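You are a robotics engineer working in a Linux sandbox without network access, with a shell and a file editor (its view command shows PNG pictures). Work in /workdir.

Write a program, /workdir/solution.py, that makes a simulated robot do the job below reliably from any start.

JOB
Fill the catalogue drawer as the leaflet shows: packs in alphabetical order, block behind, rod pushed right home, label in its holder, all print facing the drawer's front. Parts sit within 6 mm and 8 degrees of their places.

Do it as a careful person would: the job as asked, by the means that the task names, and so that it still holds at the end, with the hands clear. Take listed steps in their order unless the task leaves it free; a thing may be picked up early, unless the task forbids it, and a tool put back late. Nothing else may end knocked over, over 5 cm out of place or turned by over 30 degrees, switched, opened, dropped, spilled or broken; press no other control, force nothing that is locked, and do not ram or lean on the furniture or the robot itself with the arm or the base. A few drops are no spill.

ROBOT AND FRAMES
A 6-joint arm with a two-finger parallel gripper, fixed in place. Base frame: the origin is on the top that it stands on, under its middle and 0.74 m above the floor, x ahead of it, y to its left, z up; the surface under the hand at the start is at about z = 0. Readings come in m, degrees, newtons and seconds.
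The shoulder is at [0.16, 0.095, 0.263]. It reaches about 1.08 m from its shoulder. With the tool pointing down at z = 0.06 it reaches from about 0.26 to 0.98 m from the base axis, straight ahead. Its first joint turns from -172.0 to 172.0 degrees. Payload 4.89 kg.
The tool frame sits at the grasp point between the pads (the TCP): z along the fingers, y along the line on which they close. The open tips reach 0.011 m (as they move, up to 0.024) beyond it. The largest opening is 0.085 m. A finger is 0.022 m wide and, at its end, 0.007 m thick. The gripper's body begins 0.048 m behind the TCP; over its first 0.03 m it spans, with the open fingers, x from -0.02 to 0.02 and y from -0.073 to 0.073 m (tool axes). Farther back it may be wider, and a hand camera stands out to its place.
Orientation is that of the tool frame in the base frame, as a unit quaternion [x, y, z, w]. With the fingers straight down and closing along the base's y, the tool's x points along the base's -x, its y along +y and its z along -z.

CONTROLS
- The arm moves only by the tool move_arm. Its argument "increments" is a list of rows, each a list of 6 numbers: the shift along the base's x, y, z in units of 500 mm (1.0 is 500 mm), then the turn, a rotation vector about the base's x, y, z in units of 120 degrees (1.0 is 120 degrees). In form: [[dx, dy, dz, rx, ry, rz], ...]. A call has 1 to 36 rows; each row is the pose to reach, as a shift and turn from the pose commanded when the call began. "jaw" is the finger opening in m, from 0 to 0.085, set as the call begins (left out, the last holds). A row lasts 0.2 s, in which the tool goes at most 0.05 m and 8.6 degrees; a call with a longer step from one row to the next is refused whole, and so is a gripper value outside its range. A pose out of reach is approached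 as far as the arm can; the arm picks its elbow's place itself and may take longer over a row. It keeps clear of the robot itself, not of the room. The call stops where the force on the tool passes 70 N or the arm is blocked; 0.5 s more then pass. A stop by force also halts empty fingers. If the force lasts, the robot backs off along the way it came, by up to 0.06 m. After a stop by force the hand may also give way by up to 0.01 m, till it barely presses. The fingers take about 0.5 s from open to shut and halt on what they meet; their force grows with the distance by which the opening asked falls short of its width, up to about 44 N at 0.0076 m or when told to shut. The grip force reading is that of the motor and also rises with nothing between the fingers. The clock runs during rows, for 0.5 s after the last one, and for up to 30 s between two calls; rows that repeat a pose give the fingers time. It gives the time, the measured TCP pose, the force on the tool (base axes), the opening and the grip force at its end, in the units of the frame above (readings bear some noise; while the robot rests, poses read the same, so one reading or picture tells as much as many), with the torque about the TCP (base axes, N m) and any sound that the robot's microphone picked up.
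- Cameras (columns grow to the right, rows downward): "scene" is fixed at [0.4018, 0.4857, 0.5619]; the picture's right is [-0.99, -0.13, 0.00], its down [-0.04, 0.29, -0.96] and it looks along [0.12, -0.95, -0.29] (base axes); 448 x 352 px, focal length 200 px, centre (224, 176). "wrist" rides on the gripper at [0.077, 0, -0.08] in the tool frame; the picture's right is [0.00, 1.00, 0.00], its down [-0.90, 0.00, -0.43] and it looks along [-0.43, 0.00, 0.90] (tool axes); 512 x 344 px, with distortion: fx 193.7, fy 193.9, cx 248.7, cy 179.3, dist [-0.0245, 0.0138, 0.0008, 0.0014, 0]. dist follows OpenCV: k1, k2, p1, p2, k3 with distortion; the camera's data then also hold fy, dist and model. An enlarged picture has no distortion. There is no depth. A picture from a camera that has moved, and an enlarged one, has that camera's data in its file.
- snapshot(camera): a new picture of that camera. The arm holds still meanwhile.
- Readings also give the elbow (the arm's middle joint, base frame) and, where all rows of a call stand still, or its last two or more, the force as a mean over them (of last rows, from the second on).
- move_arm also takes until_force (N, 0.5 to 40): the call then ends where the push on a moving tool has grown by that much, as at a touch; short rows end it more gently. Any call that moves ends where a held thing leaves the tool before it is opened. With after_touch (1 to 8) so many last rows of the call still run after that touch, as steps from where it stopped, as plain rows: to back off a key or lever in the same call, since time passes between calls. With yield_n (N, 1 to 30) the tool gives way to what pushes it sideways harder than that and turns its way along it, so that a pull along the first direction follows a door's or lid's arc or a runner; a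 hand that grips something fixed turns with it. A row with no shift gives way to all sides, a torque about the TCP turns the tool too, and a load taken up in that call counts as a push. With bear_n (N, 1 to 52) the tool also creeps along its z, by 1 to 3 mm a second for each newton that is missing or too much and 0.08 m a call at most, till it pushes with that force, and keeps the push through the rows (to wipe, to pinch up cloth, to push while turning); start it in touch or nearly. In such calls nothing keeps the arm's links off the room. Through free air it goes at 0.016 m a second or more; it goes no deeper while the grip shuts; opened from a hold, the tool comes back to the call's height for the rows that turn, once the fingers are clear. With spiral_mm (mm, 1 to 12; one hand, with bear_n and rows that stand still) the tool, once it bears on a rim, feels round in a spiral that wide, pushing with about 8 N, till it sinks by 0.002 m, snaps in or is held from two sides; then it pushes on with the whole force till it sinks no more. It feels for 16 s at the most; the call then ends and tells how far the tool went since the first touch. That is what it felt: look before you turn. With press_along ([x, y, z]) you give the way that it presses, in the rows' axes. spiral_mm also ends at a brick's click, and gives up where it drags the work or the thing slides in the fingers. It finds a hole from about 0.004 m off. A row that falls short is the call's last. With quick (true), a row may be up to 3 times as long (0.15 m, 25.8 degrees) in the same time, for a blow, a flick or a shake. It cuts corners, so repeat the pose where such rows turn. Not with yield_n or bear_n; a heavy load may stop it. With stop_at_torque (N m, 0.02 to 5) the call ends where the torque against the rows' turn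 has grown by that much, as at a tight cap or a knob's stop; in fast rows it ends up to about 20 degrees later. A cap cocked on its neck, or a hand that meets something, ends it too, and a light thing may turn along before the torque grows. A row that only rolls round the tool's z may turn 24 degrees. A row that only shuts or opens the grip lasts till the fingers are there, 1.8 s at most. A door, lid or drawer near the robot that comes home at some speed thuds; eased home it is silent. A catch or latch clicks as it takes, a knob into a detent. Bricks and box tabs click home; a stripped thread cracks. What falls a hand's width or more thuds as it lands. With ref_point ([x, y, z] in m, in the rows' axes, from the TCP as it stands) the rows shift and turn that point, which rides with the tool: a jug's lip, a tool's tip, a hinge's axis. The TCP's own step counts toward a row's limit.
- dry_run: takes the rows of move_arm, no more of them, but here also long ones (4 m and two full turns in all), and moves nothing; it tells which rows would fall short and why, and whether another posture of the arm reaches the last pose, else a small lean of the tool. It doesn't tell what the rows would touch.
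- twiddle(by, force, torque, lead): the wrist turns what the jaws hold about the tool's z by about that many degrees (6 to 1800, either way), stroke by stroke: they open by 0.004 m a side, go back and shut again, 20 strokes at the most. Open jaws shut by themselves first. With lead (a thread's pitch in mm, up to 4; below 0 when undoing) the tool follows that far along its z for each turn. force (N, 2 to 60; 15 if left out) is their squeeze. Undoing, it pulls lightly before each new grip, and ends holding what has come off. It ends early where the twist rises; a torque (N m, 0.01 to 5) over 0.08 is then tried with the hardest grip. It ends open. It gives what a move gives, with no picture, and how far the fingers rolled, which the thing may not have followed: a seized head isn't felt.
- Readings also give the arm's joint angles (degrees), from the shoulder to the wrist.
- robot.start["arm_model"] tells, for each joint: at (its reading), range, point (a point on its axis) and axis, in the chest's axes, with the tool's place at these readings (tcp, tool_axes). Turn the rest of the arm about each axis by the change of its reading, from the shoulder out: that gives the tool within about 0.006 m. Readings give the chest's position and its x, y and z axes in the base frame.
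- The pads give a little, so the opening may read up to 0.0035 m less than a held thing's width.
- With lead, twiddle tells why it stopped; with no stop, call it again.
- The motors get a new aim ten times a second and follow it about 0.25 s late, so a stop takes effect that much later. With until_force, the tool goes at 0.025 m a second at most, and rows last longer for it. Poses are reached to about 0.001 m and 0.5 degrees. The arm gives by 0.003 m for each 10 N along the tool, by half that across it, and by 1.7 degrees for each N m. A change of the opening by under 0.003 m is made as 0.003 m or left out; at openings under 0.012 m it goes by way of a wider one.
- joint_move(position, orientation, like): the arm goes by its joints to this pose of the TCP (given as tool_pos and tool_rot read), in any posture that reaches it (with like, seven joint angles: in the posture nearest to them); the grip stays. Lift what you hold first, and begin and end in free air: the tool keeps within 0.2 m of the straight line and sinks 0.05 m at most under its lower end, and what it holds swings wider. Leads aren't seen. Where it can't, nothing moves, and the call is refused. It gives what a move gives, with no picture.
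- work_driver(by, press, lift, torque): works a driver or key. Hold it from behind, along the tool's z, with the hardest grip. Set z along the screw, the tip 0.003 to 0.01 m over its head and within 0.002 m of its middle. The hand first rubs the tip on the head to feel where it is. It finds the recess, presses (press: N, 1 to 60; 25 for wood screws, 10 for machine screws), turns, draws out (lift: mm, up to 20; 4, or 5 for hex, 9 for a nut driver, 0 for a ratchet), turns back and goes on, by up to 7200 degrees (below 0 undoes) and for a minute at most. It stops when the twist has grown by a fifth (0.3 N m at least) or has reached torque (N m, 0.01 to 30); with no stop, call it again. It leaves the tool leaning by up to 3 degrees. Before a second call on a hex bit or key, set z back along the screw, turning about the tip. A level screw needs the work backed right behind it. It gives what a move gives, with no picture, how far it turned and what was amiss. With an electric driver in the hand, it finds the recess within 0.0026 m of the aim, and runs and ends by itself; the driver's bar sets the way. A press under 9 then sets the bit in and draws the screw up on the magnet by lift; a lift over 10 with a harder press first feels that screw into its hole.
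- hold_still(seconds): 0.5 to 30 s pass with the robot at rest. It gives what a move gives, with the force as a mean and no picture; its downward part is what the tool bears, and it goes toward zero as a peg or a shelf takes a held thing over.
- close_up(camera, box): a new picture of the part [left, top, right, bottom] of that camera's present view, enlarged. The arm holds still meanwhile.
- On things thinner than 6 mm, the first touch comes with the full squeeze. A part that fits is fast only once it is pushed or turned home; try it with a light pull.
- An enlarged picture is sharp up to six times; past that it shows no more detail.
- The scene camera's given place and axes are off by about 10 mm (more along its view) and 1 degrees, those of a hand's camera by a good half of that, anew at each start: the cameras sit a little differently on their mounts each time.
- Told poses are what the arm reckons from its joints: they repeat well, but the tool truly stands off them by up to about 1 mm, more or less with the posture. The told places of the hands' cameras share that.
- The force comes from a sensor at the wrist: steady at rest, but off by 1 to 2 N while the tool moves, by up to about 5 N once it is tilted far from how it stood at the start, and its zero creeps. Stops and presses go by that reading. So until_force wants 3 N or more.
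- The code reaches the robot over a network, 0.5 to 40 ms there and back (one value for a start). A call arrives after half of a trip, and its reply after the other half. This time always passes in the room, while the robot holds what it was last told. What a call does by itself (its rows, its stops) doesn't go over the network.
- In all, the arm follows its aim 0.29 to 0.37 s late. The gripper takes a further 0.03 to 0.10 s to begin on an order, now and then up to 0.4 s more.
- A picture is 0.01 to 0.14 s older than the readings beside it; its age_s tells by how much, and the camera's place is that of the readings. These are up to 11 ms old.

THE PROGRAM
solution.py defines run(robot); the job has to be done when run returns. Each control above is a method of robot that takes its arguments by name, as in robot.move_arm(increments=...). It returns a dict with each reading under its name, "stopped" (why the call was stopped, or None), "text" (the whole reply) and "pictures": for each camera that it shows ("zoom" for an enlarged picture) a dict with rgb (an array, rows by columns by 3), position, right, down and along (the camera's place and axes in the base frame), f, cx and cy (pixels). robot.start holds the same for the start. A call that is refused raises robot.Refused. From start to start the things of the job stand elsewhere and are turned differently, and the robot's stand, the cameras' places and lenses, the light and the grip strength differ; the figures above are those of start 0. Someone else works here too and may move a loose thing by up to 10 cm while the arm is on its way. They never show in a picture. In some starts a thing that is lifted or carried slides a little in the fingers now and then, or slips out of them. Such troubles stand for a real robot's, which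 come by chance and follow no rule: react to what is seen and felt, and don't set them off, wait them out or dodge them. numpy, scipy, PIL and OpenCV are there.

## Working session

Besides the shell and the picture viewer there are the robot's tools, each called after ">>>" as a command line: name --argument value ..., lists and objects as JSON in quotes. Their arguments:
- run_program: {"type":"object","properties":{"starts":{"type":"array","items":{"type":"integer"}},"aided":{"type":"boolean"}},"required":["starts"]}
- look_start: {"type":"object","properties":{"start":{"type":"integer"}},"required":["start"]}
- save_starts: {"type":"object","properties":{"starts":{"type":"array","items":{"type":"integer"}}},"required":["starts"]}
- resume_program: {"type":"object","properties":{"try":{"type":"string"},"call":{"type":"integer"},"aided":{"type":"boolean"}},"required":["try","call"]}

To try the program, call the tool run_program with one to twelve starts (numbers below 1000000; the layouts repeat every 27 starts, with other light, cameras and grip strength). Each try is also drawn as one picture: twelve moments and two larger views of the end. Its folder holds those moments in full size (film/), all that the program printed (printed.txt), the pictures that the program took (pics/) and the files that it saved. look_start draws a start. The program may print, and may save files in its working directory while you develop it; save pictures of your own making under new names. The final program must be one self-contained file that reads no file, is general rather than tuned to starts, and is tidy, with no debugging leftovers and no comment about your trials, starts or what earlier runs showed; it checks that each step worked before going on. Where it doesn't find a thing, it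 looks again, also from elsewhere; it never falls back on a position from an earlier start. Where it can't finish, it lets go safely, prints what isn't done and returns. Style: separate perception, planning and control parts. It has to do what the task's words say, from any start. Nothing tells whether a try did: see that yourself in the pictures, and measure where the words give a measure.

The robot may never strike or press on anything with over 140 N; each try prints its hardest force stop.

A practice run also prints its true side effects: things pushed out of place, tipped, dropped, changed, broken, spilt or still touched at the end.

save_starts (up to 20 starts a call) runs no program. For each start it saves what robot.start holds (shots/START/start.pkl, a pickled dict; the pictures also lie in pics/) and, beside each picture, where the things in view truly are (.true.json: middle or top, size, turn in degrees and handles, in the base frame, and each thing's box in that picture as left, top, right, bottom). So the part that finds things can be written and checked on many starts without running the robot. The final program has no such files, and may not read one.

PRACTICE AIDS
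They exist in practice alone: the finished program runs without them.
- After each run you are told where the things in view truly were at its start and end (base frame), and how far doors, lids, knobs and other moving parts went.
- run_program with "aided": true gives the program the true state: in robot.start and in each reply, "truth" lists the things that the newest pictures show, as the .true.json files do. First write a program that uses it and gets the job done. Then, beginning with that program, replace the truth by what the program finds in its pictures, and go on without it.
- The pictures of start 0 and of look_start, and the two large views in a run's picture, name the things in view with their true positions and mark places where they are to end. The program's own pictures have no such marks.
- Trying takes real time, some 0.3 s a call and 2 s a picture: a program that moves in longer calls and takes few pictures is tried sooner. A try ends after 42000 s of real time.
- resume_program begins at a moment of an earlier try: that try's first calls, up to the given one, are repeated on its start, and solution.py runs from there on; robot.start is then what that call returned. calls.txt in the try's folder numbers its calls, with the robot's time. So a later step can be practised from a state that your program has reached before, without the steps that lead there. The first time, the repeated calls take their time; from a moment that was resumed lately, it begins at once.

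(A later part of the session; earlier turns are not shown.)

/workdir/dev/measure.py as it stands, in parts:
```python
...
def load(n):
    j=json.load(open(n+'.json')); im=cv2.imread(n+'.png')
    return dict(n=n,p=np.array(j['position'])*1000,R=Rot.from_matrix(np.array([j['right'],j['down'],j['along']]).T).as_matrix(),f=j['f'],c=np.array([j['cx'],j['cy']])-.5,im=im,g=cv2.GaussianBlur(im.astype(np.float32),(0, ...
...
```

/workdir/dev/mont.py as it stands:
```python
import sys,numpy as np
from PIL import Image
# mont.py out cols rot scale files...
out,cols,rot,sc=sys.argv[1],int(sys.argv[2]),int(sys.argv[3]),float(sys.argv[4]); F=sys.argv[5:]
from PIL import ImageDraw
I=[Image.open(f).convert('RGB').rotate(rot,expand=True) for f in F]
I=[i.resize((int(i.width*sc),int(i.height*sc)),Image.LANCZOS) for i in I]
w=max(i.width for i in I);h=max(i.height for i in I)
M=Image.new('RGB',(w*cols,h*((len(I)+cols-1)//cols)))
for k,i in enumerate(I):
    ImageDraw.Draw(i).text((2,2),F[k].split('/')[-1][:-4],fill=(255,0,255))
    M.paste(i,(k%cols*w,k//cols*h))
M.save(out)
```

View /tmp/m.png

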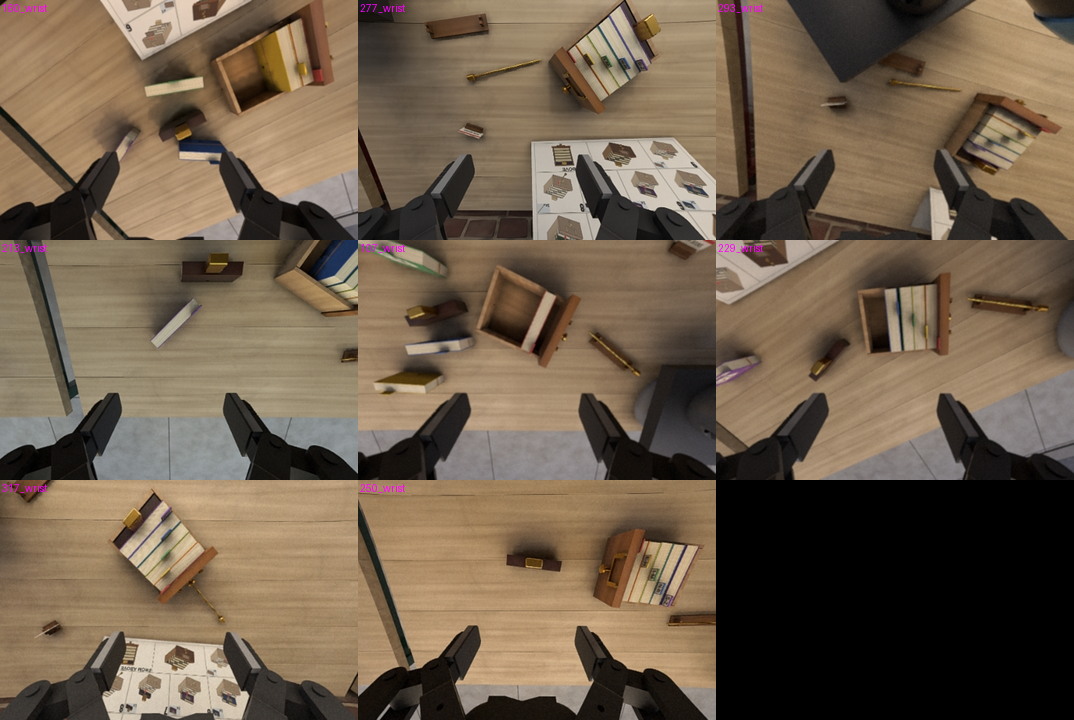

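View /tmp/e.png

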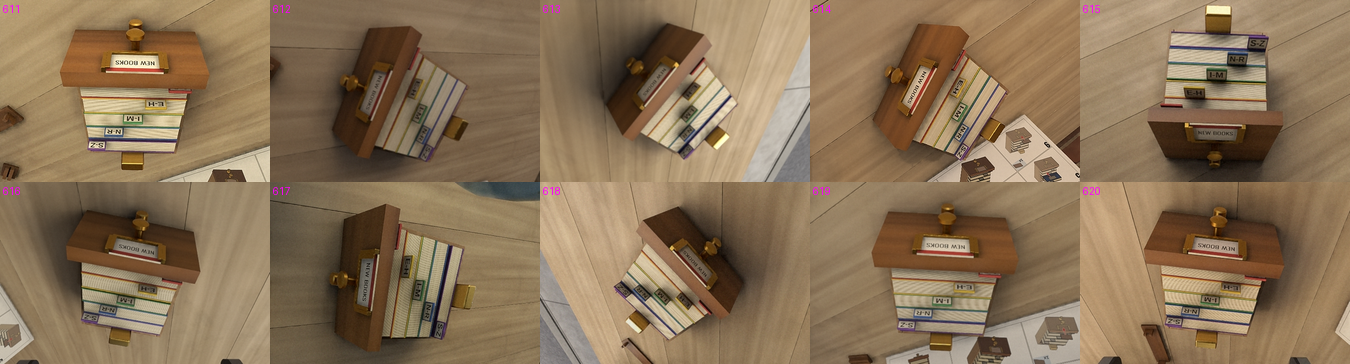

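```bash
cd /workdir && cat > dev/labels.py <<'E'
# rectified view of each drawer's front at the end, upright as seen from the front
import glob,json,sys,numpy as np,cv2
T=[]
for l in sys.stdin:
    v=np.array(l.replace('|',' ').replace(',',' ').split(),float);s=int(v[0]);x,y,z,a=v[-4:];a=np.radians(v[7])
    r=sorted(glob.glob(f'/workdir/runs/*_start{s}'))[0]
    f=sorted(glob.glob(r+'/pics/*_zoom.png'),key=lambda s:int(s.split('/')[-1].split('_')[0]))[-1];j=json.load(open(f[:-4]+'.json'))
    u,w=np.meshgrid(np.linspace(-42,42,190),np.linspace(30,-30,130))
    P=np.dstack([x+u*np.cos(a),y+u*np.sin(a),z+w])/1000-j['position'];d=P@j['along']
    im=cv2.remap(cv2.imread(f),np.float32(P@j['right']/d*j['f']+j['cx']),np.float32(P@j['down']/d*j['f']+j['cy']),cv2.INTER_CUBIC)
    cv2.putText(im,str(s),(2,12),0,.45,(255,0,255));T.append(im)
T+=[T[0]*0]*(-len(T)%7);cv2.imwrite('/tmp/m.png',np.vstack([np.hstack(T[i:i+7]) for i in range(0,len(T),7)]))
E
cat /tmp/j11[5-8].txt | python dev/labels.py
```

```text
(no output)
```

View /tmp/m.png

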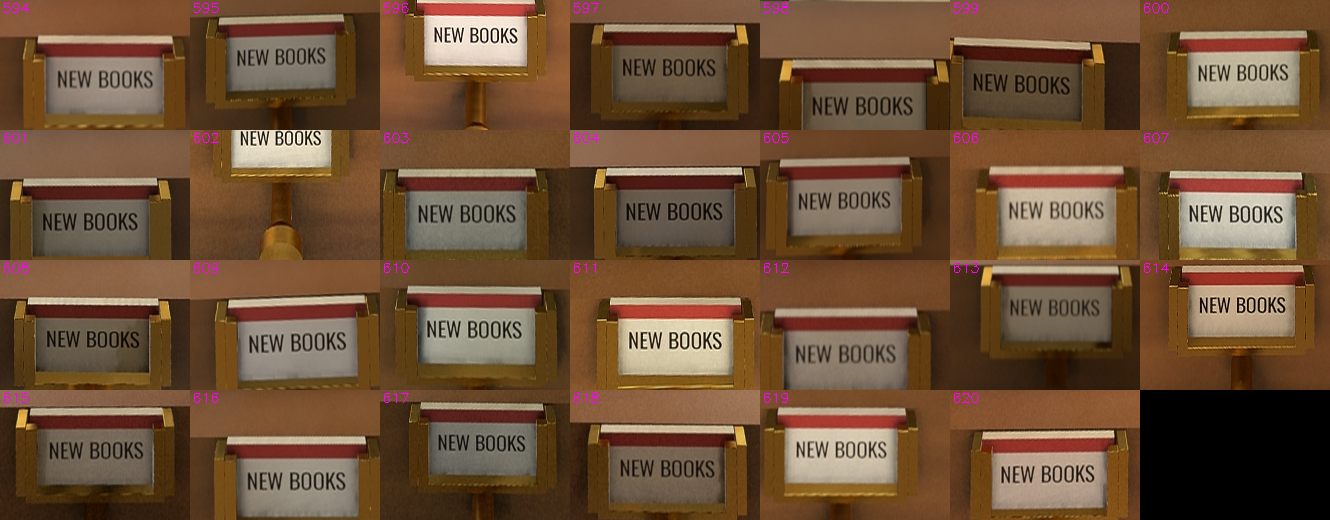

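```bash
cd /workdir && grep -nE '^(import|from) ' solution.py | tr '\n' ';'; grep -niE 'debug|todo|earlier run|start [0-9]|practice|#DEV' solution.py; grep -c 'print(f\?"' solution.py; F=""; for p in 116_start604/277 116_start606/293 117_start612/107 117_start612/229 115_start594/160 117_start610/213 118_start620/250 118_start618/317; do d=runs/${p%/*}/pics; for f in $(ls $d | grep png | sort -n | grep -B3 "^${p#*/}_"); do F="$F $d/$f"; done; done; python dev/mont.py /tmp/m.png 8 0 0.3 $F
```

```text
6:import contextlib;7:import copy;8:import functools;9:import itertools;11:import cv2;12:import numpy as np;13:from scipy.spatial import ConvexHull;14:from scipy.spatial.transform import Rotation;3
```

View /tmp/m.png

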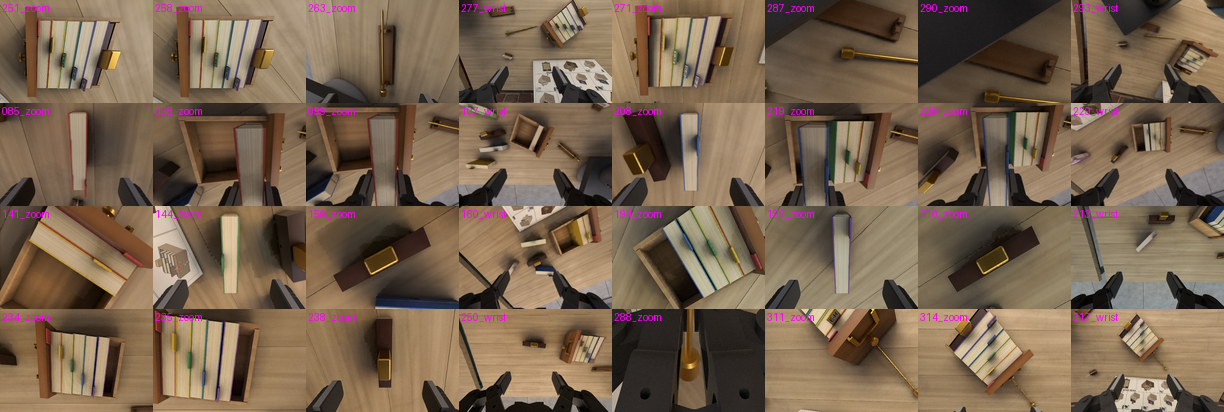

